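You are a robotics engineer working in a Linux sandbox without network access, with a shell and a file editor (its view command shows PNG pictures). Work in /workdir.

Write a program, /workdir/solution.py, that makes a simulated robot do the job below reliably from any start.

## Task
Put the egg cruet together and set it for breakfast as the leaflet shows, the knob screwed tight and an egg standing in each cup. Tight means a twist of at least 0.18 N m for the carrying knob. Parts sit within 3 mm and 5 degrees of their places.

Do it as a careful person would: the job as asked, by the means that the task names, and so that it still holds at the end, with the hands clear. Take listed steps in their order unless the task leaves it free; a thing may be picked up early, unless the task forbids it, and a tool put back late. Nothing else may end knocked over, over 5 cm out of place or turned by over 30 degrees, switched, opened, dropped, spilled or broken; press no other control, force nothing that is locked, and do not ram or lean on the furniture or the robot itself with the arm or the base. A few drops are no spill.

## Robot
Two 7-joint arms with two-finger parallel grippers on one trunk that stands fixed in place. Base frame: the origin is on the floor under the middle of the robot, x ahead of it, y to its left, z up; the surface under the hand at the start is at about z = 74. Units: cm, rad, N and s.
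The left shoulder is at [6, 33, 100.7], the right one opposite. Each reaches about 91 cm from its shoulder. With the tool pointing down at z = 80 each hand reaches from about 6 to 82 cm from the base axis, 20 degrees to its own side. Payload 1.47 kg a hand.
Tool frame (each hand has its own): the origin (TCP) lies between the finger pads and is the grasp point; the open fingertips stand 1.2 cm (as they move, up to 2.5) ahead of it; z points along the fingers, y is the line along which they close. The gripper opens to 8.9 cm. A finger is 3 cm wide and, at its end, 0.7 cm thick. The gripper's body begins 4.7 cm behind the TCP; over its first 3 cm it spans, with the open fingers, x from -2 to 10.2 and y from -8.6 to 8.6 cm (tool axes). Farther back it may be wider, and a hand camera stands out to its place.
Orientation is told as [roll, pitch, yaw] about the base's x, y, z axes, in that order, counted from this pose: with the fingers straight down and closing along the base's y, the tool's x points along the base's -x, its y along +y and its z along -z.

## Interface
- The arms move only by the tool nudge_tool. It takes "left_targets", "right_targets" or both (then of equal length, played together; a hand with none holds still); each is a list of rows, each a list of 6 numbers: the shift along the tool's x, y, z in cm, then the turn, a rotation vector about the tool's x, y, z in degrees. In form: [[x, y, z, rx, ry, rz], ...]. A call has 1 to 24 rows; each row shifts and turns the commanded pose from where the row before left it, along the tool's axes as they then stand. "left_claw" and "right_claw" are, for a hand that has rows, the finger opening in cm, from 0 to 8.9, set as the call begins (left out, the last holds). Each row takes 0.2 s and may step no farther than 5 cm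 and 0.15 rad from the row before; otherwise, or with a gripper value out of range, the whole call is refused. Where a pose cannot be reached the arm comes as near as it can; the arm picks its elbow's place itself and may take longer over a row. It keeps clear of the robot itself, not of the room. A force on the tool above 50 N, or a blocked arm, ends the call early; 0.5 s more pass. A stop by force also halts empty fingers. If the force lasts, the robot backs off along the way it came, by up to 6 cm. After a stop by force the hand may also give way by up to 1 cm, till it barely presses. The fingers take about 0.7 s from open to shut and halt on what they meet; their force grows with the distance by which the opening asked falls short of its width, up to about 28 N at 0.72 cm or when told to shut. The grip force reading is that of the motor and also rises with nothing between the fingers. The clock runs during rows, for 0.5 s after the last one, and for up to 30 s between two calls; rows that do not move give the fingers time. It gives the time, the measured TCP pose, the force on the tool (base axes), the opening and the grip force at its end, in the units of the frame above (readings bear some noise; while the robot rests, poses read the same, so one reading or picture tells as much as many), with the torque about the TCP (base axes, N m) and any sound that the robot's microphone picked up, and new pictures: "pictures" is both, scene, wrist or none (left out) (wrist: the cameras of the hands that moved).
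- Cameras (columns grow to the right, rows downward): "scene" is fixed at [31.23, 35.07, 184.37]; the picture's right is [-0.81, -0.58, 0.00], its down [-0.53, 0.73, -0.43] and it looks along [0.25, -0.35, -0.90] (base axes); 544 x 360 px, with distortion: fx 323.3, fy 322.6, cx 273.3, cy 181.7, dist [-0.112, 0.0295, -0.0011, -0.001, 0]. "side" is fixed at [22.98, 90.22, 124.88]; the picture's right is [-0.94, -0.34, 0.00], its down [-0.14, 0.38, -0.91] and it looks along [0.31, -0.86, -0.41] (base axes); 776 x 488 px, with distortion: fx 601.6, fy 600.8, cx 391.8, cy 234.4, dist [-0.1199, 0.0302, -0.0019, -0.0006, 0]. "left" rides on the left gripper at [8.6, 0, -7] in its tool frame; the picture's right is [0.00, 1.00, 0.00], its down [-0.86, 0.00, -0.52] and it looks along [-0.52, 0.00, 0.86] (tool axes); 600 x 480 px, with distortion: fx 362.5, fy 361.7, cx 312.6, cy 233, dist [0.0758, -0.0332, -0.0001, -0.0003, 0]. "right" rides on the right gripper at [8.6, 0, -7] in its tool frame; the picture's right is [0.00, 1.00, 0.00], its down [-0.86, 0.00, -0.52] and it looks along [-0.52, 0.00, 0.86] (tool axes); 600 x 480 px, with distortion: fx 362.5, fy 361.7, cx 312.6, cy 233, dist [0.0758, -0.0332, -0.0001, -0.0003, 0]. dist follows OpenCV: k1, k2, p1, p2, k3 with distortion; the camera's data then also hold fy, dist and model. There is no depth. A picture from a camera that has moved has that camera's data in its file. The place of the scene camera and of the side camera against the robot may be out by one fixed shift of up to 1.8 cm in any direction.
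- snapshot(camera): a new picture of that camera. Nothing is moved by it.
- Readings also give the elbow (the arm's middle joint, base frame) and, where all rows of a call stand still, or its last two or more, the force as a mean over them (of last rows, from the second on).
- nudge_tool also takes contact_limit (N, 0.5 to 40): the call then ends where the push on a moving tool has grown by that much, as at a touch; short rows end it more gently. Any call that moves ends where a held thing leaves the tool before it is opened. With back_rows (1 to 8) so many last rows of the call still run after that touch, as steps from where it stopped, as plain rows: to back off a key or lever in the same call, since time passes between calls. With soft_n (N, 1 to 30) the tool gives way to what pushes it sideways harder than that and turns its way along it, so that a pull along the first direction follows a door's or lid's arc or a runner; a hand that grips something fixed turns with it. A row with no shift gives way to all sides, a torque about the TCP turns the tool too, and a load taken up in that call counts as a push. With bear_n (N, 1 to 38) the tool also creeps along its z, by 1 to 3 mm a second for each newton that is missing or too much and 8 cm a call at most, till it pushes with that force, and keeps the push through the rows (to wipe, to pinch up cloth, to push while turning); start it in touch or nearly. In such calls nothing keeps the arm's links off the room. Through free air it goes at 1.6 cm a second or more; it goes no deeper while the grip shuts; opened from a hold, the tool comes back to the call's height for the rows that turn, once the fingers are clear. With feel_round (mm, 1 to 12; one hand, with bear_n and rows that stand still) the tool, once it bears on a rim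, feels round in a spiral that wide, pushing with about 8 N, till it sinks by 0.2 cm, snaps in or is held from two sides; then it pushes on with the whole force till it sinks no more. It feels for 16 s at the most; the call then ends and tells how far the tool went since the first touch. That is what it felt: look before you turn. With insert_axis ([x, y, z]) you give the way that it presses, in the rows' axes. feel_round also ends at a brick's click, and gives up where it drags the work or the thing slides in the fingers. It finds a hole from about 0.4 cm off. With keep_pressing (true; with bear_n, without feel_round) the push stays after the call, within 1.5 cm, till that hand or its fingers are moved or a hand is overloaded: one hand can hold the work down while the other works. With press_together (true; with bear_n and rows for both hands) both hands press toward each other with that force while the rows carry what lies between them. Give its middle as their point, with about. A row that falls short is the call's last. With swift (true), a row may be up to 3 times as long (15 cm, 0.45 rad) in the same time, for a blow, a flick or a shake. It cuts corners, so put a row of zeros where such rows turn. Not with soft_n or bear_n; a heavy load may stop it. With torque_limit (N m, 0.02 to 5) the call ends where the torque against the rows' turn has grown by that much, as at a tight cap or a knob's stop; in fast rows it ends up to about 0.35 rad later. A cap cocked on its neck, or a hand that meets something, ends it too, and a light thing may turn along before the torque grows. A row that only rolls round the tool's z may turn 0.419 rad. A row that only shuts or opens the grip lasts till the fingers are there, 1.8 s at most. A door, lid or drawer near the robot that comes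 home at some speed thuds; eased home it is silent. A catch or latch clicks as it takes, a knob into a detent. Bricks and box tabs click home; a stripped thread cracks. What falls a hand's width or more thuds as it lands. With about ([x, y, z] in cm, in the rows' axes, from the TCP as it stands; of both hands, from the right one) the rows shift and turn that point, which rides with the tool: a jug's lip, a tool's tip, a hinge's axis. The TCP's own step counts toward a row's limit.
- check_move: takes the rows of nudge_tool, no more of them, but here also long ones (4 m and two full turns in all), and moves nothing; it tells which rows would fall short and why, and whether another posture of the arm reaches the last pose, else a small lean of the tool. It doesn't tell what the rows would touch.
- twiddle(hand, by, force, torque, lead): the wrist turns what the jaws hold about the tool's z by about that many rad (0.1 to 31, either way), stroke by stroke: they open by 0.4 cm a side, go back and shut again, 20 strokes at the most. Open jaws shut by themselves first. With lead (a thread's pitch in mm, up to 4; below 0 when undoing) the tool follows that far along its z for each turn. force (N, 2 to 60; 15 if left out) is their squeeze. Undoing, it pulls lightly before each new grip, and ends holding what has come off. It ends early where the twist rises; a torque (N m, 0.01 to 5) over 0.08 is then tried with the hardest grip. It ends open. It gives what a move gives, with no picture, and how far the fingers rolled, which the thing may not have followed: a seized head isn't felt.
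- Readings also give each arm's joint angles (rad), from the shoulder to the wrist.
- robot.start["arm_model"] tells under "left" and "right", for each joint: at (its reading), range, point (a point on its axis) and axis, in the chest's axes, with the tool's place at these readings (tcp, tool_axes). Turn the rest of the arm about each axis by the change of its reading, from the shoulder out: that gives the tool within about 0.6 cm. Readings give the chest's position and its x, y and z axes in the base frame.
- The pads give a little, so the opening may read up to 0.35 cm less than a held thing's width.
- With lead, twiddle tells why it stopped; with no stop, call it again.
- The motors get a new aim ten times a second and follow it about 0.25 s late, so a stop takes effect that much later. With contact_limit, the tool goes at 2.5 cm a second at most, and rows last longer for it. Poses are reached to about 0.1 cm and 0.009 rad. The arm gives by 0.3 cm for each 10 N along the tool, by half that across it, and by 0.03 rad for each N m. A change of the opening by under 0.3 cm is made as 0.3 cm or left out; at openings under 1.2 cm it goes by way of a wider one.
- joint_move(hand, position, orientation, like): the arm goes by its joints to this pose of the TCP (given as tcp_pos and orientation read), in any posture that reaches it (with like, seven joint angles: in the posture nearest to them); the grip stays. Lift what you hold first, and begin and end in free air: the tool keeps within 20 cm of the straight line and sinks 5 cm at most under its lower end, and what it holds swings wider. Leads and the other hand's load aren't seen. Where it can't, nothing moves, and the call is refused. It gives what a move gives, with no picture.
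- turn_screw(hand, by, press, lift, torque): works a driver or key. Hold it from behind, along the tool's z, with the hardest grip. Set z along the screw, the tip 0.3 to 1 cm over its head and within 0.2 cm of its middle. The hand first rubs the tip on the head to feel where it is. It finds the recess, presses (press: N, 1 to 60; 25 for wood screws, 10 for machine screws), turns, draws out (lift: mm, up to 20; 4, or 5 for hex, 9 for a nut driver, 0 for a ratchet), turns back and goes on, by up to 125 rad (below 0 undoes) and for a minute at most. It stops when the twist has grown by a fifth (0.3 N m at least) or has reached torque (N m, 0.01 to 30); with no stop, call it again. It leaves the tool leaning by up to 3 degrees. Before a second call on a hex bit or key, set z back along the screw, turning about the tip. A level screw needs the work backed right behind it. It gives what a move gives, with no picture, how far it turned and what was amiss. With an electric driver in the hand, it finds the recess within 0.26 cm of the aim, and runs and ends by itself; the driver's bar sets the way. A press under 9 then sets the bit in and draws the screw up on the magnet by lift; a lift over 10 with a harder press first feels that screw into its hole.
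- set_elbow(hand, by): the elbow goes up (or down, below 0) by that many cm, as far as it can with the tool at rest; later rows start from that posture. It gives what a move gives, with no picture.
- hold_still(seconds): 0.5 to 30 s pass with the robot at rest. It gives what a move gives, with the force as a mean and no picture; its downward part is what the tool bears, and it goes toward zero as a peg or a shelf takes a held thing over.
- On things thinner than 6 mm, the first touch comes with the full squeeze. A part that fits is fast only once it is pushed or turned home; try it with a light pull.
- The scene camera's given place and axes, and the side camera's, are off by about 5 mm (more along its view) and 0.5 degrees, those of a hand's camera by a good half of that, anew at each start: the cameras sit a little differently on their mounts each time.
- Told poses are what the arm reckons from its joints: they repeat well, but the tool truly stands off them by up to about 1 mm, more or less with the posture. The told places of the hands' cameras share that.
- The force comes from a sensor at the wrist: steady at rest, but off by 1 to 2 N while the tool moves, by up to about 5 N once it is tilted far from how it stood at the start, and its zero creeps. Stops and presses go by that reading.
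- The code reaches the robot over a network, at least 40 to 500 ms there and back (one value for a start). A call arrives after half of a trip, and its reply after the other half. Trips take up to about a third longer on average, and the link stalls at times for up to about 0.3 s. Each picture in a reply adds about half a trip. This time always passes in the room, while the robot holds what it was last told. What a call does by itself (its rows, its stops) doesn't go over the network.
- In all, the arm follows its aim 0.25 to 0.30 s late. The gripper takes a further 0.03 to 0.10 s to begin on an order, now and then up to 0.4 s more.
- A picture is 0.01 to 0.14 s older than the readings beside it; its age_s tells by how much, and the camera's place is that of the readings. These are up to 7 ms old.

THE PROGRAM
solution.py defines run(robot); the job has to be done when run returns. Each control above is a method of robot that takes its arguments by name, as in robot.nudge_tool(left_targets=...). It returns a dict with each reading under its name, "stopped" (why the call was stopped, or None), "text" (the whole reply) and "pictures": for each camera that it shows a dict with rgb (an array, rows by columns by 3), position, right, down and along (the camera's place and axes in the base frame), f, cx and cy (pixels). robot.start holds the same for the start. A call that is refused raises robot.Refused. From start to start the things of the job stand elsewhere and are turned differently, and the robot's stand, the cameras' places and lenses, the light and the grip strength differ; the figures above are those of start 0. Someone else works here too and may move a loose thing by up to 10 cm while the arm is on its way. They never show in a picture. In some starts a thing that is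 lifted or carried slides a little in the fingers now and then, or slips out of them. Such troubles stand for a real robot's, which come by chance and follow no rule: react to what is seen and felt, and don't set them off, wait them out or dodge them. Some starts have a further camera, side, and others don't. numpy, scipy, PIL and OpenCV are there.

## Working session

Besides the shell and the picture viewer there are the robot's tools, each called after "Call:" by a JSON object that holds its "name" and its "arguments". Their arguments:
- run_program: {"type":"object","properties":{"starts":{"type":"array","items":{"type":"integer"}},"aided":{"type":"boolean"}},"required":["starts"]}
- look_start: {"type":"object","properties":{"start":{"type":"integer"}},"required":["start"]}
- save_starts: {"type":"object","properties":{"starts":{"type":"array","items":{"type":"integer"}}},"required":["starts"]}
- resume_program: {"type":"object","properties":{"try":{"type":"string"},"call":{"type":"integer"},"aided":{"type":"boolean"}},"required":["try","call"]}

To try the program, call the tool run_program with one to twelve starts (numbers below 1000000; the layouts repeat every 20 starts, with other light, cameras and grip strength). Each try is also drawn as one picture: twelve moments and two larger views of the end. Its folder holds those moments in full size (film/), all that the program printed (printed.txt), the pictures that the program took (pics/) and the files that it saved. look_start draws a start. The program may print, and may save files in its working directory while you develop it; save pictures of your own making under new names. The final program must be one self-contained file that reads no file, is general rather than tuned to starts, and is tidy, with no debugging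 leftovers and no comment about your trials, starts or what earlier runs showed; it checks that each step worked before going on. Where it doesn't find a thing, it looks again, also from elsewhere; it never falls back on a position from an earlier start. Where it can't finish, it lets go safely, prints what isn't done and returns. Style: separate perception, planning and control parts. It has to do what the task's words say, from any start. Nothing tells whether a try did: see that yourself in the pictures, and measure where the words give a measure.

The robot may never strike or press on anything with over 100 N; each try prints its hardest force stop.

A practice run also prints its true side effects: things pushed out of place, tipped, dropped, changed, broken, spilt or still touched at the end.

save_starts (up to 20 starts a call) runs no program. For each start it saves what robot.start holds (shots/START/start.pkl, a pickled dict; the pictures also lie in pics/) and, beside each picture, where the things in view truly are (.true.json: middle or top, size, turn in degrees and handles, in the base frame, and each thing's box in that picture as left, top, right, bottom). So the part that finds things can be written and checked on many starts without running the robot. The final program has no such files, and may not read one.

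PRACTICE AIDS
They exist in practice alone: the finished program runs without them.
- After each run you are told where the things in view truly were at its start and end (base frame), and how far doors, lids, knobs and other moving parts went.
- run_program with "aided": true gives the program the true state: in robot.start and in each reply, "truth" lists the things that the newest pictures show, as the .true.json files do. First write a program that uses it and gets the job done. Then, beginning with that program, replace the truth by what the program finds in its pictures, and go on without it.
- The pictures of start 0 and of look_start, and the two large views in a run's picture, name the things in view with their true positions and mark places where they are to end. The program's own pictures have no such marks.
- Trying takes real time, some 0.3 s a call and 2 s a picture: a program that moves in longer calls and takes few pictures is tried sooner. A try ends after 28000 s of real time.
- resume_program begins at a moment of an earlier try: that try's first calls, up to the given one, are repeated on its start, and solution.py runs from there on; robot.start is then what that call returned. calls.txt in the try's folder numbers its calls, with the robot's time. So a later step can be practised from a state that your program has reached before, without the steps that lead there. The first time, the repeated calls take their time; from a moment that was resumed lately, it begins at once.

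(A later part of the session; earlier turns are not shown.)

```bash
cd /workdir/dev; cat ../src/34_scene.py ../src/36_held.py
```

```text
@dataclass(eq=False)
class Part:
    """A loose thing, with how well it showed when last looked for and, for a pot, its tones from close by."""
    model: Model
    pose: np.ndarray
    quality: float = 0.0
    tones: list = field(default_factory=list)
    fetched: bool = False

    def update(self, found, views, blockers):
        if np.linalg.norm(self.model.centre(found.pose) - self.centre) > 2:
            self.tones = []
        self.pose, self.quality = self.model.levelled(found.pose), found.quality
        if self.model is POT:
            self.tones += tones(self.pose, views, blockers)

    @property
    def centre(self):
        return self.model.centre(self.pose)

    def same_as(self, other):
        return other.model is self.model and np.linalg.norm(other.centre - self.centre) < 2


STOCK = {BAR: 1, SPOON: 4, EGG: 4, CUP: 4, COLUMN: 1, POT: 2, KNOB: 1}
CLEAR, SURE, LIKELY, DOUBTFUL = 0.6, 0.5, 0.38, 0.25
LEANS = (30, 60, 120, 150)
GREY = (POT, KNOB)  # stray edges pass for these most easily, above all for one that is tilted only a little


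class Scene:
    """What is known of the table and of everything on it."""

    def __init__(self, views):
        self.trays, self.holders, self.parts, self.filled = [], [], [], {}
        self.snags = []  # tool poses at which taking or placing a part went wrong
        self.furniture, self.rack = NOTHING, None
        self.set_base(shift(61, 4, 74 + BASE_THICKNESS))
        self.base_seen = self.find_base(views)

    def find_base(self, views):
        """Look for the base before the robot; tells whether it was found."""
        guesses = self.base @ turn(Z, span(8, 4))
        fits = [fit(BASE, pose, [view], spread=LEVEL) for view in views for _, pose in
                best_matches(BASE, guesses, lattice(span(16, 0.3), span(20, 0.3)), [view], 1)]
        best = max(fits, key=lambda f: f.quality, default=Fit(self.base))
        if best.quality > SURE:
            self.set_base(shift(z=(self.base - best.pose)[2, 3]) @ best.pose)
        return best.quality > SURE

    def set_base(self, pose):
        """The base stands near the table's middle."""
        self.base = pose
        self.table = shift(*pose[:3, 3]) @ shift(x=2, z=-BASE_THICKNESS)
        self.places = [step.at(pose) for step in LEAFLET_STEPS]

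    def track_base(self, views):
        """The base isn't fixed: where the views show it well, take it to be there, with all that is on it."""
        blockers = self.obstacles()
        for turns, shifts in ((span(12, 1), span(1.2, 0.1)), (span(32, 4), span(12, 0.3))):
            guesses = best_matches(BASE, self.base @ turn(Z, turns), lattice(shifts, shifts), views, 2, 0.3)
            fits = [fit(BASE, pose, views, blockers, SQUARE) for pose in [self.base] + [pose for _, pose in guesses]]
            found = max(fits, key=lambda f: f.outline)
            dbg('base', (found.pose - self.base)[:2, 3], np.degrees(rotation_between(self.base, found.pose))[2], 'q %.2f %.2f' % (found.outline, found.sight))  #DBG
            if found.outline > SURE or fits[0].sight < 0.35:
                break
        if found.outline > 0.7 and found.sight > 0.35:
            pose = slid(self.base, found.pose)
            for thing in self.places + list(self.filled.values()):
                thing.pose = pose @ inverse(self.base) @ thing.pose
            self.base = pose

    def pinpoint(self, target, views):
        """The exact pose of a place, which the views tell from the thing that it is in; that thing sits level."""
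        if target.in_rack:
            found = fit(RACK, self.rack, views, self.obstacles(), SHIFTED, reaches=(8, 5, 3, 2))
            dbg('rack', (found.pose - self.rack)[:3, 3], 'q %.2f %.2f' % (found.outline, found.sight))  #DBG
            pose = found.pose if found.outline > SURE and found.sight > 0.1 else self.rack
            return pose @ inverse(self.rack) @ target.pose
        if not target.name:
            return target.pose
        self.track_base(views)
        host = next((host for host in self.filled if host.name == target.on), Place(BASE, self.base))
        part = self.filled.get(host, host)
        level = slid(host.pose, host.model.aligned(part.pose, host.pose))
        found = fit(host.model, level, views, self.obstacles(part), NUDGED, reaches=(5, 3, 2))
        dbg('drift', host.model.name, host.model.centre(found.pose) - host.model.centre(host.pose), 'q %.2f %.2f' % (found.outline, found.sight))  #DBG
        pose = found.pose if found.outline > SURE and found.sight > 0.1 else level
        return pose @ inverse(host.pose) @ target.pose

    @property
    def level(self):
        return self.table[2, 3]

    @property
    def wall(self):
        """The y of the wall at the table's right edge."""
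        return place(self.table, -60 * Y)[1]

    def flats(self):
        """The tops that things rest on."""
        return sum((TRAY.solids.at(tray) for tray in self.trays), TABLE.solids.at(self.table) + BASE_SLAB.at(self.base))

    def obstacles(self, *without):
        return sum((part.model.solids.at(part.pose) for part in self.parts if part not in without),
                   self.furniture + WALLS.at(self.table) + POST.at(self.base))

    def blockers(self, part):
        """What may hide a part; the base hides what is in its seats, and a cup the lower half of its egg."""
        seat = part and part.model is EGG and self.seat_of(EGG, part.pose)
        below_rim = cylinder(3.6, (0, seat.depth + 0.15)).at(seat.pose) if seat and seat.name else NOTHING
        return self.obstacles(part) + BASE_SLAB.at(self.base) + below_rim

    def ground(self, points):
        """The height of the flat top under each point."""
        flats = self.flats()
        over = flats.distances(points * [1, 1, 0] + (self.level + 0.4) * Z) < 0
        return np.where(over, flats.poses[:, 2, 3:] + flats.halves[:, 2:], self.level).max(0)

    def floor_spots(self, middle, offsets, blockers):
        """The spots on the flat tops at these offsets from the middle, as far as there is room on them."""
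        spots = (middle + offsets) * [1, 1, 0]
        spots[:, 2] = self.ground(spots)
        return spots[blockers.distances(spots + 2.2 * Z).min(0) > -0.3]

    def let_fall(self, part):
        """Take a part that was lost in the air to be on the top below, until it is seen."""
        part.pose = shift(z=self.ground(part.centre[None])[0] - part.model.lowest(part.pose)) @ part.pose

    def seat_of(self, model, pose):
        """The leaflet's place or the holder that a part at this pose is in, or nearly, if there is one."""
        for seat in self.places + self.holders:
            way = model.centre(pose) - model.centre(seat.pose)
            if seat.model is model and np.hypot(*way[:2]) < 1.2 and -1 < way[2] < seat.depth + 1:
                return seat
        return None

    def reopen_places(self):
        """A place counts as filled only while its part is in it."""
        self.filled = {goal: part for goal, part in self.filled.items()
                       if part in self.parts and self.seat_of(part.model, part.pose) is goal}

    def vacant(self, holder, newcomer):
        middle = holder.model.centre(holder.pose)
        return all(np.hypot(*(part.centre - middle)[:2]) > 4.3 for part in self.parts if part is not newcomer)

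    # ---- the things that stay where they are ----

    def find_fixture(self, model, poses, shifts, views, spread=LEVEL):
        fits = [fit(model, pose, views, spread=spread) for _, pose in best_matches(model, poses, shifts, views, 3)]
        return max(fits, key=lambda f: f.quality, default=Fit(poses[0]))

    def find_table(self, views):
        found = self.find_fixture(TABLE, self.table[None], lattice((0,), span(5, 0.2)), views,
                                  (0.1, 1, 0.02, 1e-3, 1e-3, 1e-3))
        dbg('table', self.table[:3, 3], found.pose[:3, 3], found.outline, found.paint)  #DBG
        if found.outline > SURE:
            self.table = found.pose

    def find_fixtures(self, views):
        """The trays beside the base, and the leaflet and the tea box behind it."""
        x, y = self.base[:2, 3]
        for side in (1, -1):
            tray = self.find_fixture(TRAY, shift(x + 2, y + 28 * side, self.level) @ turn(Z, span(10, 2)),
                                     lattice(span(7, 0.4), span(7, 0.4)), views)
            if tray.quality > DOUBTFUL:
                self.trays.append(tray.pose)
                if side < 0:
                    self.furniture += TRAY_FITTINGS.at(tray.pose)
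                    self.rack = tray.pose @ RACK_ON_TRAY
                    self.holders = [holder.at(tray.pose) for holder in TRAY_HOLDERS]
        leaflet = self.find_fixture(LEAFLET, shift(x + 19, y, self.level + 0.1) @ turn(Z, span(10, 1.5)) @ LEAFLET_LEAN,
                                    lattice(span(6, 0.3), span(10, 0.4)), views)
        tea_box = self.find_fixture(TEA_BOX, shift(x + 28, y + 41, self.level) @ turn(Z, span(35, 5)),
                                    lattice(span(5, 0.4), span(10, 0.4)), views)
        dbg('teabox', (inverse(self.base) @ tea_box.pose)[:2, 3], np.degrees(np.arcsin(tea_box.pose[1, 0])), tea_box.outline, tea_box.paint)  #DBG
        self.furniture += LEAFLET.solids.at(leaflet.pose) + TEA_BOX.solids.at(tea_box.pose).grown(0.5)

    # ---- the parts ----

    def nearest_views(self, views, point, count=3):
        """The views that have the point best in sight, the best one last."""
        seeing = [view for view in views if view.sees(point + lattice(span(2, 2), span(2, 2))).any()]
        return sorted(seeing, key=lambda view: view.pixel_size(point) * (2 - view.sees(point[None])[0]))[:count][::-1]

    def settle(self, model, pose, views, blockers, reaches=(8, 6, 4, 3, 2)):
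        """Fit a part. If it nearly touches a top it does, and on a flat foot it stands squarely if it nearly does."""
        found = fit(model, pose, views, blockers, reaches=reaches)
        if model.reversible and found.pose[2, 2] < 0:
            found.pose = found.pose @ model.twins[-1]
        centre, seat = model.centre(found.pose), self.seat_of(model, found.pose)
        floors = [self.ground(centre[None])[0]] + ([seat.pose[2, 3]] if seat else [])
        upright = swing(found.pose[:3, 2], Z)[:3, :3] @ found.pose[:3, :3]
        squares = [fit(model, frame(upright, (*centre[:2], floor)), views, blockers, SQUARE, reaches=(6, 4, 3, 2))
                   for floor in floors if model.stands and angle(found.pose[:3, 2], Z) < 7
                   and abs(centre[2] - model.height / 2 - floor) < 0.7]
        square = max(squares, key=lambda f: f.quality, default=Fit(pose))
        if squares and square.quality > found.quality - 0.07:
            return square
        if model is SPOON and not seat and (flat := self.lay_flat(found, views, blockers)):
            return flat
        gap = self.flats().distances(place(found.pose, model.hull[::3])).min()
        if abs(gap) < 0.25 and not seat:
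            found.pose = shift(z=-gap) @ found.pose
        teetering = not seat and 45 < abs(angle(found.pose[:3, 2], Z) - 90) < 78
        return replace(found, odds=0.8) if teetering and model in GREY else found

    def lay_flat(self, found, views, blockers):
        """The fit of a spoon that lies flat on a top, if it may do so; its shadow spoils a free fit."""
        axis, centre = found.pose[:3, 2], SPOON.centre(found.pose)
        floor = self.ground(centre + np.outer(span(4, 2), axis)).max()
        if abs(axis[2]) > 0.06 or abs(centre[2] - floor - SPOON_RADIUS) > 0.45:
            return None
        pose = shift(*centre[:2], floor) @ turn(Z, np.degrees(np.arctan2(axis[1], axis[0]))) @ SPOON.resting((90,))[0]
        flat = fit(SPOON, pose, views, blockers, SQUARE, reaches=(6, 4, 3, 2))
        return flat if flat.quality > 0.8 * found.quality else None

    def plausible(self, model, pose, *without):
        """Whether a part at this pose is low enough to be supported and is not inside anything but the given parts."""
        centre, surface = model.centre(pose), place(pose, model.hull[::23])
        if any(np.linalg.norm(part.centre - centre) < 1.5
               for part in self.parts if part.model is model and part not in without):
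            return False
        if self.seat_of(model, pose):
            return True
        inside = self.obstacles(*without).distances(centre + 0.6 * (surface - centre)).min(0) < -0.1
        height = (surface[:, 2] - self.ground(surface)).min()
        sunk = height < -0.7 and self.flats().distances(surface).min() < -0.4
        return height < 8 and not sunk and inside.mean() < 0.3

    def locate(self, part, views):
        """Fit a part anew where it was, or else tipped over, or else lying near; tells whether the views show it."""
        model, blockers, seat = part.model, self.blockers(part), self.seat_of(part.model, part.pose)

        def matches(poses, count, shifts=lattice(span(2, 0.2), span(2, 0.2), span(0.5, 0.5))):
            return [pose for _, pose in best_matches(model, poses, shifts, views, count, apart=0.5)]

        def best_fit(guesses):
            fits = [self.settle(model, guess, views, blockers) for guess in guesses]
            return max((f for f in fits if self.plausible(model, f.pose, part)),
                       key=lambda f: f.quality, default=Fit(part.pose))

        guesses = [part.pose] + [part.pose @ shift(z=model.height) @ turn(Y, 180)] * (model in (EGG, POT))
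        swivels = shift(*part.centre) @ turn(Z, span(20, 10)) @ shift(*-part.centre) @ part.pose
        found = best_fit(guesses + ([seat.pose] if seat else []) + matches(swivels, 2))
        if found.quality < (0.78 if model is EGG else 0.55):
            tipped = best_fit(list(found.pose @ model.tumbles) + matches(part.pose @ model.tumbles, 4))
            dbg('tipped', show(model, found.pose), '%.2f' % found.quality, show(model, tipped.pose), '%.2f' % tipped.quality)  #DBG
            found = tipped if tipped.quality > found.quality + 0.05 else found
        spots = self.floor_spots(part.centre, lattice(span(6, 0.3), span(6, 0.3)), blockers)
        if found.quality < SURE and len(spots):
            near = best_fit(pose for tilt in model.rests + LEANS
                            for pose in matches(model.resting((tilt,), 10), 3, spots))
            dbg('near', show(model, near.pose), '%.2f' % near.quality)  #DBG
            found = near if near.quality > max(found.quality + 0.05, SURE - 0.05) else found
        dbg('locate', model.name, show(model, found.pose), 'q %.2f %.2f %.1f' % (found.outline, found.paint, found.sight), err(model, found.pose))  #DBG
        if found.quality > LIKELY:
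            part.update(found, views, blockers)
        return found.quality > LIKELY

    def confirm(self, part, views, limits=(0.35, 8, 40)):
        """Whether the views show a part just where it is taken to be; they can't overrule a look that missed it."""
        near = self.nearest_views(views, part.centre, 4)
        found = fit(part.model, part.pose, near, self.blockers(part), reaches=(4, 3, 2)) if near else Fit(part.pose)
        dbg('confirm', part.model.name, '%.2f' % found.quality, part.model.deviation(found.pose, part.pose))  #DBG
        deviation = part.model.deviation(found.pose, part.pose)
        return min(found.quality, part.quality) > LIKELY and (deviation < limits).all()

    def search(self, model, views, tilts):
        """Sightings of a model on the flat tops, in holders and in the leaflet's places."""
        poses = model.resting(tilts, 7.5 if model in (BAR, SPOON) else 15)
        paints = np.unique(np.concatenate(model.spots)[:, 6]).astype(int)
        tile, blockers, candidates = lattice(span(3.6, 0.4), span(3.6, 0.4)), self.blockers(None), []
        for corner in lattice(span(38, 7.6), span(53, 7.6)):
            shifts = self.floor_spots(self.table[:3, 3] + corner, tile, blockers)
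            near = self.nearest_views(views, shifts.mean(0) + 2 * Z) if len(shifts) else []
            if any(view.hints(shifts + 1.5 * Z, paints) for view in near):
                candidates += best_matches(model, poses, shifts, near, 3)
        candidates.sort(key=lambda c: -c[0])
        guesses = [pose for score, pose in candidates if score > 0.45 * candidates[0][0]]
        on_base = [BASE_SLAB.at(self.base).distances(model.centre(pose))[0, 0] < 3.2 for pose in guesses]
        guesses = [pose for pose, on in zip(guesses, on_base) if on][:4] \
            + [pose for pose, on in zip(guesses, on_base) if not on][:36]
        for seat in self.holders + self.places:
            if seat.model is model:
                near = self.nearest_views(views, model.centre(seat.pose))
                seated = best_matches(model, seat.pose[None], tile / 4.5, near, 1)
                guesses += [pose for score, pose in seated if score > 0.15]
        sightings = []
        for pose in guesses:
            near = self.nearest_views(views, model.centre(pose), 4)
            found = self.settle(model, pose, near, blockers) if near else Fit(pose)
            if found.quality > DOUBTFUL and self.plausible(model, found.pose):
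                sightings.append(Part(model, model.levelled(found.pose), found.quality))
        return sightings

    def missing(self, model):
        return STOCK[model] - sum(part.model is model for part in self.parts)

    def adopt(self, sightings, least):
        for part in sorted(sightings, key=lambda part: -part.quality):
            if self.missing(part.model) and part.quality > least and self.plausible(part.model, part.pose):
                self.parts.append(part)
                dbg('found', part.model.name, show(part.model, part.pose), 'q %.2f' % part.quality, err(part.model, part.pose))  #DBG

    def find_parts(self, views, refuted):
        """Take up the missing parts that show well and aren't among the refuted; gives all sightings, best first."""
        sightings = []
        for tilts in (None, LEANS):
            for model in filter(self.missing, STOCK):
                sightings += self.search(model, views, tilts or model.rests)
                self.adopt([part for part in sightings if not any(map(part.same_as, refuted))], SURE)
        return sorted(sightings, key=lambda part: -part.quality)


FIRM = (1e-3, 1e-3, 1e-3, 1e-4, 1e-4, 1e-4)
GRIPPED = (0.2, 0.05, 0.2, 0.04, 0.1, 0.04)
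ASKEW = (0.3, 0.1, 0.3, 0.2, 0.2, 0.2)


def end_on(model, pose, view):
    """Whether it is a spoon that the view looks along, so that its outline tells nothing."""
    return model is SPOON and angle(view.eye - model.centre(pose), pose[:3, 2]) < 20


@dataclass
class Hold:
    """A part in a hand: its pose in the tool's frame, the opening, and how the hand's camera last made it out.

    The camera's fit has errors of its own, but they stay the same, so a change in it tells a slide.
    Where the part was hidden at the first look, its pose as gripped has to stand in for that fit.
    """
    part: Part
    pose: np.ndarray
    width: float
    seen: Fit = None

    def size_up(self, view, tool, blockers):
        """Find where the closing fingers have pushed the part; a spoon is too thin to tell, and stays where it was."""
        model = self.part.model
        spread = FIRM if model is SPOON else SLIDING
        found = fit(model, tool @ self.pose, [view], blockers, spread, reaches=(14, 8, 5, 3, 2))
        dbg('held', self.width, (inverse(tool) @ found.pose - self.pose)[:3, 3], 'q %.2f %.2f %.1f' % (found.outline, found.paint, found.sight), err(model, found.pose))  #DBG
        self.pose = model.aligned(inverse(tool) @ found.pose, self.pose)
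        self.follow(view, tool, blockers)

    def size_up_askew(self, view, tool, blockers):
        """Find how far a part that was taken askew has turned to lie flat on the pads."""
        model = self.part.model
        axis = self.pose[:3, 0 if model is BAR and self.width > 1.8 else 2]
        flat = swing(axis, np.sign(axis[1]) * Y if model is BAR else axis * [1, 0, 1])
        turns = np.outer((0, 0.33, 0.67, 1), rotation_between(np.eye(4), flat))
        poses = self.swung(self.pose, frame(Rotation.from_rotvec(turns).as_matrix()))
        guesses = list(tool @ poses) + self.slides(shift(y=-model.centre(poses[-1])[1]) @ poses[-1], view, tool)
        found = max((fit(model, guess, [view], blockers, ASKEW, tool[:3, :3], reaches=(14, 8, 5, 3, 2))
                     for guess in guesses), key=lambda f: f.outline)
        dbg('askew', self.width, model.deviation(inverse(tool) @ found.pose, self.pose), 'q %.2f %.2f %.1f' % (found.outline, found.paint, found.sight), show(model, found.pose), err(model, found.pose))  #DBG
        self.pose = model.aligned(inverse(tool) @ found.pose, self.pose)
        self.follow(view, tool, blockers)

    def swung(self, pose, turns):
        """A pose in the tool's frame after each of the turns about the pads."""
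        pads = shift(z=fingertip(self.width) - 0.8)
        return pads @ turns @ inverse(pads) @ pose

    def slides(self, pose, view, tool):
        """The likeliest poses in the room that the part may have slid to from a pose in the tool's frame."""
        shifts = lattice(span(1.5, 0.15), (0,), span(1.5, 0.15)) @ tool[:3, :3].T
        poses = tool @ self.swung(pose, turn(Y, span(40, 5)))
        return [match for _, match in best_matches(self.part.model, poses, shifts, [view], 3, 0.3)]

    def follow(self, view, tool, blockers):
        """Take a new view into account; tells whether the part shows in it as well as it did."""
        model = self.part.model

        def sight(guess, spread=GRIPPED):
            found = fit(model, guess, [view], blockers, spread, tool[:3, :3], reaches=(8, 5, 3, 2))
            found.pose = model.aligned(inverse(tool) @ found.pose, self.pose)
            return found

        if self.seen is None:
            first = sight(tool @ self.pose)
            self.seen = first if first.outline > DOUBTFUL and first.sight > 0.2 else Fit(self.pose)
            return True
        if end_on(model, tool @ self.pose, view):
            return True
        guesses = [tool @ self.seen.pose] + self.slides(self.seen.pose, view, tool)
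        fits, still = [sight(guess) for guess in guesses], sight(guesses[0], FIRM)
        found = max(fits, key=lambda f: f.outline - model.deviation(f.pose, self.seen.pose) @ (0.08, 0, 0.004))
        slide = found.pose @ inverse(self.seen.pose)
        ends = place(self.pose, [0 * Z, model.height * Z])  #DBG
        dbg('follow', model.name, (place(slide, ends) - ends).ravel(), np.degrees(rotation_between(self.seen.pose, found.pose)), 'q %.2f %.2f still %.2f was %.2f' % (found.outline, found.sight, still.outline, self.seen.outline), 'SLID' * int(still.outline < 0.75 * found.outline))  #DBG
        if found.outline < 0.5 * self.seen.outline:
            return False
        if still.outline < 0.75 * found.outline and (self.seen.sight or found.outline > SURE and found.sight > 0.2):
            self.pose, self.seen = slide @ self.pose, found
        return True
```

```bash
cd /workdir/dev; cat ../src/54_lookout.py ../src/56_handler.py
```

```text
class Lookout:
    """Takes the hands' cameras to where they are needed and keeps the scene up to date."""

    def __init__(self, arms):
        self.arms, self.scene = arms, arms.scene
        self.surveyed = False

    def calibrate_camera(self, arm):
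        """Correct a camera's mount by views of the base, which the left one thereby also finds exactly."""
        scene, middle = self.scene, self.scene.base[:3, 3]
        way = middle - arm.body.shoulder
        bearing = np.degrees(np.arctan2(way[1], way[0]))
        poses = list(tool_pose(middle, bearing, 22) @ shift(z=-20) @ turn(Z, (-135, -45, 45, 135)))
        poses += [tool_pose(middle, bearing + side, 40) @ shift(z=-19) for side in (-55, 55)]
        views = self.arms.tour(arm, [(pose, None) for pose in poses])
        mount, base, used = calibrate(views, scene.base)
        dbg('calib', arm.hand, used, mount[:3, 3], np.degrees(Rotation.from_matrix(mount[:3, :3]).as_rotvec()), base[:3, 3], np.degrees(Rotation.from_matrix(base[:3, :3]).as_rotvec()))  #DBG
        if used < 3:
            raise Trouble("the base can't be seen well enough")
        if arm is self.arms.left:
            scene.set_base(base)
        correction = (scene.base - base)[:3, 3]
        arm.mount, arm.offset = mount, arm.offset + correction
        for view in views:
            view.pose = shift(*correction) @ view.told @ mount
        return [views[1], views[-1]]

    def survey(self, arm):
        """Pictures from above of the arm's half of the table; while a part is missing, from ever new angles."""
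        scene = self.scene
        spots = [(*scene.base[:2, 3] + (dx, arm.body.side * dy), scene.level)
                 for dx, dy in ((10, 12), (10, 35), (-2, 43), (-2, 20), (-14, 14), (-14, 38))]
        eyes = frame((tool_pose((0, 0, 0), 0, (31, 31, 31, 31, 22, 22)) @ CAMERA)[:, :3, :3], spots)
        if self.surveyed and any(map(scene.missing, STOCK)):
            eyes = eyes @ turn(Z, RANDOM.uniform(-60, 60, len(eyes))) @ turn(X, RANDOM.uniform(-10, 25, len(eyes))) \
                @ turn(Y, RANDOM.uniform(-25, 25, len(eyes))) @ shift(z=4)
        return self.arms.tour(arm, [(pose, None) for pose in eyes @ shift(z=-35) @ inverse(CAMERA)])

    def circle(self, arm):
        """Pictures of the cruet from round the arm's side of it."""
        middle = self.scene.base[:3, 3] + 4 * Z
        poses = [tool_pose(middle, -arm.body.side * bearing, tilt) @ shift(z=-19) @ turn(Z, spin)
                 for bearing, tilt, spin in ((10, 20, 180), (65, 25, 180), (65, 25, 90 * arm.body.side), (35, 15, 0))]
        return self.arms.tour(arm, [(pose, None) for pose in poses])

    def look_round(self):
        """Find the base, the furniture and the parts."""
        scene, views = self.scene, []
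        if not scene.base_seen and not scene.find_base(self.survey(self.arms.left)):
            raise Trouble("the base isn't to be seen")
        for arm in self.arms:
            arm.mount = np.eye(4)
            views += self.calibrate_camera(arm) + self.survey(arm)
        scene.find_table(views)
        scene.find_fixtures(views)
        self.surveyed = True
        self.find_parts(views, [])

    def find_parts(self, views, refuted):
        """Find the missing parts in the views; what isn't clear in them has to stand a close look."""
        scene, known = self.scene, list(self.scene.parts)
        sightings = scene.find_parts(views, refuted)
        weak = self.weed_out([part for part in scene.parts if part not in known and part.quality < CLEAR], SURE)
        if weak:
            self.find_parts(views, refuted + weak)
        else:
            for model in filter(scene.missing, STOCK):
                self.examine([part for part in sightings if part.model is model], scene.missing(model) + 4)

    def weed_out(self, parts, least):
        """Forget those of the parts that don't show well enough from close by, and give them."""
        for part in parts:
            self.inspect(part)
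        gone = [part for part in parts if part.quality <= least]
        dbg('gone', [(part.model.name, show(part.model, part.pose)) for part in gone])  #DBG
        self.scene.parts = [part for part in self.scene.parts if part not in gone]
        return gone

    def examine(self, sightings, most):
        """Go close to at most so many doubtful sightings of one kind, and take up the best."""
        scene, examined = self.scene, []
        for part in sightings:
            if scene.missing(part.model) and scene.plausible(part.model, part.pose) and len(examined) < most \
                    and not any(map(part.same_as, examined)):
                examined.append(part)
                self.inspect(part)
                scene.adopt(examined, SURE)
        scene.adopt(examined, LIKELY)

    def look_again(self, fixed):
        """Go over the whole table anew for all parts but the fixed ones."""
        dbg('LOOK AGAIN')  #DBG
        scene, views = self.scene, []
        for arm in self.arms.in_turn():
            views += self.survey(arm) + self.circle(arm)[:2]
        scene.track_base(scene.nearest_views(views, scene.base[:3, 3], 4))
        doubtful = [part for part in scene.parts if part not in fixed and not scene.confirm(part, views)]
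        self.find_parts(views, self.weed_out(doubtful, LIKELY))

    def tell_pots_apart(self):
        """The salt pot and the pepper pot, which is the darker one when both are seen from close by."""
        pots = [part for part in self.scene.parts if part.model is POT]
        for pot in pots:
            if len(pot.tones) < 8:
                self.inspect(pot)
        dbg('pots', [np.median(pot.tones) for pot in pots])  #DBG
        if len(pots) < 2 or not all(pot.tones for pot in pots):
            raise Trouble("the two pots aren't both to be seen")
        return dict(zip(("pepper pot", "salt pot"), sorted(pots, key=lambda pot: np.median(pot.tones))))

    def inspect(self, part, sides=2):
        """Look at a part from close by and from several sides; gives the views if it is still about where it was."""
        options = {arm: viewpoints(self.scene, arm.body, arm.joints, part, sides) for arm in self.arms}
        part.quality = 0.0
        for arm in sorted(self.arms, key=lambda arm: options[arm][1] - 2.5 * (arm is self.arms.busy)):
            views = self.arms.tour(arm, options[arm][0])
            if len(views) > 1:
                dump('inspect', views, self.scene, part)  #DBG
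                return views if self.scene.locate(part, views) else []
        return []


TIGHT = 0.26
TAPS = np.vstack([0 * X] + [radius * turn(Z, np.arange(0, 360, step))[:, :3, 0]
                            for radius, step in ((0.22, 60), (0.45, 30))])
TOPPLING = (53, 58)  # tilts from which a bar that is held by its faces settles flat when it is let go


class Handler:
    """Carries out transfers: takes a part, carries it, sets it down and lets go."""

    def __init__(self, arms):
        self.arms, self.scene = arms, arms.scene
        self.knob_tight = False

    def move(self, planner, transfer):
        arm = next(arm for arm in self.arms if arm.body is transfer.body)
        try:
            if transfer.source is transfer.target:
                self.square(arm, planner, transfer)
                return
            self.take(arm, planner, transfer)
        except Trouble:
            self.scene.snags.append(transfer.pick.tool)
            raise
        if transfer.target:
            self.deliver(arm, transfer.grip, transfer.target, transfer.put)
        else:
            self.free_hand(arm)

    def square(self, arm, planner, transfer):
        """Let the flat pads turn a spoon's bowl square, and swing the spoon upright about its hole in the bar.

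        A bowl that they catch by its edges is turned a little, so that the next pinch can do the rest.
        """
        part, reach = planner.part, transfer.pick
        hole = transfer.target.pose @ shift(z=transfer.target.depth - BAR.height / 2)
        opening = planner.opening(transfer.grip, reach, transfer.target)
        self.approach(arm, part, reach, opening)
        arm.set_opening(0)
        error = inverse(hole) @ SPOON.aligned(part.pose, hole)
        twist = -15 * np.sign(error[1, 0]) if arm.width > BOWL_WIDTH / 2 else 0
        change = shift(z=0.25) @ turn(Z, twist) @ turn(X, np.degrees(np.arcsin(error[1, 2])))
        arm.glide((hole @ change @ inverse(hole) @ arm.pose, 0.1), contact_limit=4)
        dbg('squared', arm.width, twist, np.degrees(np.arcsin(error[1, 2])), arm.force, bool(arm.stopped))  #DBG
        self.release(arm, opening, reach.way)

    def take(self, arm, planner, transfer):
        """Pick a part up and see how it lies in the hand; one taken askew settles only once it is lifted."""
        part, opening = planner.part, planner.opening(transfer.grip, transfer.pick, transfer.source)
        self.approach(arm, part, transfer.pick, opening)
        self.close(arm, part, transfer, opening)
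        if transfer.target:
            view = arm.look()
            dump('held', [view], self.scene, part, arm.pose @ arm.hold.pose)  #DBG
            arm.hold.size_up(view, arm.pose, self.scene.blockers(part))
        fallen = part.model is SPOON and not transfer.source.depth
        if not (self.draw_out(arm, planner) if fallen else self.lift(arm, transfer.source.rise)):
            self.release(arm, opening, transfer.pick.way)
            raise Trouble(f"the {part.model.name} couldn't be lifted")
        if not transfer.target:
            view = arm.look()
            dump('held', [view], self.scene, part, arm.pose @ arm.hold.pose)  #DBG
            arm.hold.size_up_askew(view, arm.pose, self.scene.obstacles(part))

    def approach(self, arm, part, reach, opening):
        """Bring the open fingers round a part, after a last look at it."""
        model = part.model
        self.arms.travel(arm, shift(*reach.way) @ reach.tool, reach.joints)
        view = arm.look(opening)
        found = fit(model, part.pose, [view], self.scene.blockers(part), SLIDING, reaches=(10, 6, 4, 2))
        dbg('ready', (found.pose - part.pose)[:3, 3], 'q %.2f %.2f %.1f' % (found.outline, found.paint, found.sight), 'opening', opening)  #DBG
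        dump('ready', [view], self.scene, part, found.pose)  #DBG
        blind = end_on(model, part.pose, view)
        if found.sight > 0.15 and (found.paint if blind else found.quality) < DOUBTFUL:
            raise Trouble(f"the {model.name} is no longer where it was")
        correction = shift(*model.centre(found.pose) - part.centre) if found.sight > 0.15 and not blind else np.eye(4)
        tool, part.pose = correction @ reach.tool, correction @ part.pose
        arm.glide((shift(*reach.way / 4) @ tool, 1.0), (tool, 0.3), contact_limit=6)
        if np.linalg.norm((arm.pose - tool)[:3, 3]) > 0.3:
            dbg('met', (arm.pose - tool)[:3, 3], arm.force)  #DBG
            arm.glide((shift(*reach.way) @ tool, 1.0))
            raise Trouble(f"the fingers met something on the way to the {model.name}")
        if model is SPOON and angle(part.pose[:3, 2], Z) > 70:
            self.touch_down(arm, part)

    def touch_down(self, arm, part):
        """Feel for the top under the fingertips and stop just over it, so that they get well round a lying spoon.

        Of one that lies flat, the touch also tells the exact height.
        """
        start = arm.pose  #DBG
        arm.glide((shift(z=-0.6) @ arm.pose, 0.08), contact_limit=2)
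        dbg('touched', (arm.pose - start)[:3, 3], arm.force, bool(arm.stopped))  #DBG
        if arm.stopped:
            centres, radii = arm.load.spheres(arm.pose)
            rise = (centres[:, 2] - radii).min() - SPOON.lowest(part.pose)
            dbg('rise', rise, part.pose[2, 2])  #DBG
            if abs(part.pose[2, 2]) < 0.01 and abs(rise) < 0.4:
                part.pose = shift(z=rise) @ part.pose
            arm.glide((shift(z=0.07) @ arm.pose, 0.1))

    def close(self, arm, part, transfer, opening):
        """Shut the fingers; a knob that is on its stud is also unscrewed, and a bar taken askew may turn on edge."""
        grip, model = transfer.grip, part.model
        before, force = arm.pose, arm.force  #DBG
        arm.set_opening(0)
        dbg('closed', model.name, arm.width, (arm.force - force) @ arm.pose[:3, :3], (arm.pose - before)[:3, 3] @ arm.pose[:3, :3])  #DBG
        pose = model.aligned(inverse(arm.pose) @ part.pose, inverse(grip.tool))
        if transfer.source.name == "knob":
            self.unscrew(arm)
        least = BAR.height if model is BAR and not transfer.target else grip.width
        if not max(least - 0.55, 0.35 * least) < arm.width < grip.width + grip.extra + 0.3:
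            dbg('width', arm.width)  #DBG
            self.release(arm, opening, transfer.pick.way)
            raise Trouble(f"the fingers didn't close on the {model.name} as they should")
        if transfer.target:
            pose[1, 3] -= model.centre(pose)[1]
        arm.hold, part.fetched = Hold(part, pose, arm.width), not transfer.target

    def draw_out(self, arm, planner):
        """Draw a fallen spoon out from under what would catch it, and raise it with care; tells whether it came."""
        aside, start = planner.way_aside(arm.pose, arm.load), shift(z=SKIM) @ arm.pose
        dbg('aside', aside)  #DBG
        if aside.any():
            arm.glide((start, 0.2), (shift(*aside) @ start, 0.4), contact_limit=4)
        return self.lift(arm, OVER_BAR)

    def lift(self, arm, rise):
        """Raise the held part, or go back if it is fast; tells whether it came."""
        start = arm.pose
        came = arm.glide((shift(z=1) @ start, 0.3), (shift(z=rise) @ start, 1.5), contact_limit=7)
        if not came:
            arm.glide((start, 0.3), contact_limit=12)
        return came

    def withdraw(self, arm, rise, idle_force):
        """Take a part back off its place, unless a light pull shows that it has caught there; tells whether it came."""
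        start = arm.pose
        arm.glide((shift(z=0.5) @ start, 0.2))
        dbg('pulled', arm.force - idle_force)  #DBG
        if arm.force[2] > idle_force[2] - 5 and self.lift(arm, rise - 0.5):
            return True
        arm.glide((start, 0.2))
        return False

    def deliver(self, arm, grip, target, reach):
        """Set the held part down at the target; where either has moved too far for that, find a new way or a stop."""
        hold, model, failures = arm.hold, arm.hold.part.model, 0
        for _ in range(6):
            planned = model.aligned(target.pose, reach.tool @ inverse(grip.tool))
            self.arms.travel(arm, shift(z=target.rise) @ planned @ inverse(hold.pose), reach.joints)
            wanted, idle_force = model.aligned(self.aim(arm, target), planned), arm.force
            if (model.deviation(hold.pose, inverse(grip.tool)) > (0.3, 5, 5)).any() \
                    or model.deviation(wanted, planned)[0] > 1.5:
                grip, target, reach = self.way_down(arm, [target])
                continue
            short = self.seat(arm, wanted @ inverse(hold.pose), target, spiral=3 + 2 * failures)
            if target.keeps(short, failures > 0) or not self.withdraw(arm, max(target.rise - short, 2), idle_force):
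                if model is KNOB and target.name:
                    self.screw(arm)
                hold.part.pose = model.levelled(wanted)
                planner = Planner(self.scene, [arm.body], hold.part)
                self.release(arm, min(planner.opening(grip, reach, target), grip.width + 1.2), reach.way)
                return
            failures += 1
            if failures == 3:
                break
        self.scene.snags.append(reach.tool)
        raise Trouble(f"the {model.name} doesn't go into its place")

    def way_down(self, arm, targets=()):
        """The grip as it now is, with the first of the targets or else a stop where it lets the hand put its part."""
        part = arm.hold.part
        grip = Grip(inverse(arm.hold.pose), arm.hold.width, 0.0, True)
        planner = Planner(self.scene, [arm.body], part, grips=[grip])
        tilts = TOPPLING if part.model is BAR and grip.width < 1.8 else ()
        for stations in [[target] for target in targets] + list(planner.stops(tilts)):
            options = [(station, reach) for station in stations for reach in planner.reaches(station).values()]
            if options:
                station, reach = min(options, key=lambda option: option[1].cost)
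                dbg('way down', station.name, show(part.model, station.pose), reach.cost)  #DBG
                return grip, station, reach
        raise Trouble(f"there is no way to put the {part.model.name} down")

    def aim(self, arm, target):
        """Look at the held part and at its target; gives the pose that the target turns out to have."""
        scene, hold, view = self.scene, arm.hold, arm.look()
        shows = hold.follow(view, arm.pose, scene.obstacles(hold.part).grown(0.2))
        dbg('aim', err(hold.part.model, arm.pose @ hold.pose))  #DBG
        dump('aim', [view], scene, hold.part, arm.pose @ hold.pose)  #DBG
        if not shows:
            raise Trouble(f"the {hold.part.model.name} can't be made out in the hand")
        hold.part.pose = arm.pose @ hold.pose
        return scene.pinpoint(target, [view])

    def seat(self, arm, tool, target, spiral):
        """Lower the held part until it bears, if need be push and feel for the hole; gives how far it stays short."""
        def height():
            return (arm.pose - tool)[2, 3]

        depth, down = target.depth, (-Z @ tool[:3, :3]).tolist()
        entry = [(depth - 0.3, 0.1), (0.4, 0.3)] if depth > 1 and target.model is not EGG else []
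        legs = [(depth + 0.5, 0.6)] + entry + [(-0.5 if depth else -1.0, 0.1)]
        arm.glide((shift(z=depth + 1.2) @ tool, 1.0), contact_limit=6)
        if target.in_rack:
            self.tap_for_hole(arm, shift(z=depth) @ tool)
        for _ in range(6):
            before = height()
            arm.glide(*[(frame(tool[:3, :3], arm.pose[:3, 3] + (level - before) * Z), pace)
                        for level, pace in legs if level < before], contact_limit=4)
            dbg('lowered', (arm.pose - tool)[:3, 3], arm.force, arm.width)  #DBG
            touch = height()
            if touch > target.slack and depth:
                arm.nudge(np.zeros((4, 6)), bear_n=6, insert_axis=down)
                dbg('pushed', (arm.pose - tool)[:3, 3], arm.force)  #DBG
            if height() > max(target.slack, touch - 0.3) and target.name and target.model is not EGG:
                arm.nudge(np.zeros((2, 6)), bear_n=6, feel_round=spiral, insert_axis=down)
                dbg('felt', (arm.pose - tool)[:3, 3], arm.force)  #DBG
            if height() < target.slack or height() > touch - 0.3:
                break
        return height()

    def tap_for_hole(self, arm, mouth):
        """Try spots round a pose until the spoon's end goes in; feeling would twist it out of a mere pinch."""
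        for offset in TAPS:
            spot = shift(*offset) @ mouth
            arm.glide((shift(z=spot[2, 3] + 0.6 - arm.pose[2, 3]) @ arm.pose, 0.4), (shift(z=0.6) @ spot, 0.3))
            went = arm.glide((shift(z=-1.0) @ spot, 0.1), contact_limit=3)
            dbg('tap', offset, (arm.pose - spot)[:3, 3], arm.force, went, arm.width)  #DBG
            if went or arm.pose[2, 3] < spot[2, 3] - 0.7:
                return

    def screw(self, arm):
        """Turn the knob until the twist tells that it is tight."""
        arm.hold = None
        for _ in range(4):
            arm.call("twiddle", hand=arm.hand, by=15, force=20, torque=TIGHT, lead=10 * THREAD_PITCH)
            dbg('twiddled', arm.pose[:3, 3], arm.force, arm.torque, arm.width)  #DBG
            if arm.stopped:
                self.knob_tight = "torque" in arm.stopped
                break

    def unscrew(self, arm):
        """Turn the knob back until it is free, and hold it."""
        self.knob_tight, start = False, arm.pose
        for _ in range(4):
            arm.call("twiddle", hand=arm.hand, by=-15, force=20, torque=2 * TIGHT, lead=-10 * THREAD_PITCH)
            dbg('untwiddled', arm.pose[:3, 3], arm.force, arm.torque, arm.width)  #DBG
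            if arm.stopped:
                break
        arm.glide((frame(start[:3, :3], arm.pose[:3, 3]), 1.0))
        arm.set_opening(0)

    def release(self, arm, opening, way):
        arm.hold = None
        arm.set_opening(opening)
        arm.glide((shift(*way / 4) @ arm.pose, 0.5), (shift(*way) @ arm.pose, 1.5))

    def free_hand(self, arm):
        """Put down what the hand holds: neatly if that can be done, else by lowering it until it bears."""
        try:
            self.deliver(arm, *self.way_down(arm))
        except Trouble:
            dbg('free_hand', sys.exc_info()[1])  #DBG
            if not arm.hold:
                raise
        if arm.hold:
            self.lower_anyhow(arm)

    def lower_anyhow(self, arm):
        """Lower the held part just as it lies in the hand, over the nearest free spot that the arm can get to."""
        hold, spots = arm.hold, Planner(self.scene, [], arm.hold.part).free_spots()
        for spot in sorted(spots, key=lambda spot: np.linalg.norm(spot - arm.pose[:3, 3])):
            if self.arms.try_travel(arm, frame(arm.pose[:3, :3], spot + 14 * Z), arm.joints):
                break
        arm.glide((shift(z=self.scene.level - arm.pose[2, 3]) @ arm.pose, 0.3), contact_limit=4)
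        hold.part.pose = arm.pose @ hold.pose
        self.release(arm, arm.width + 1.2, BACK_OFF * Z)
```

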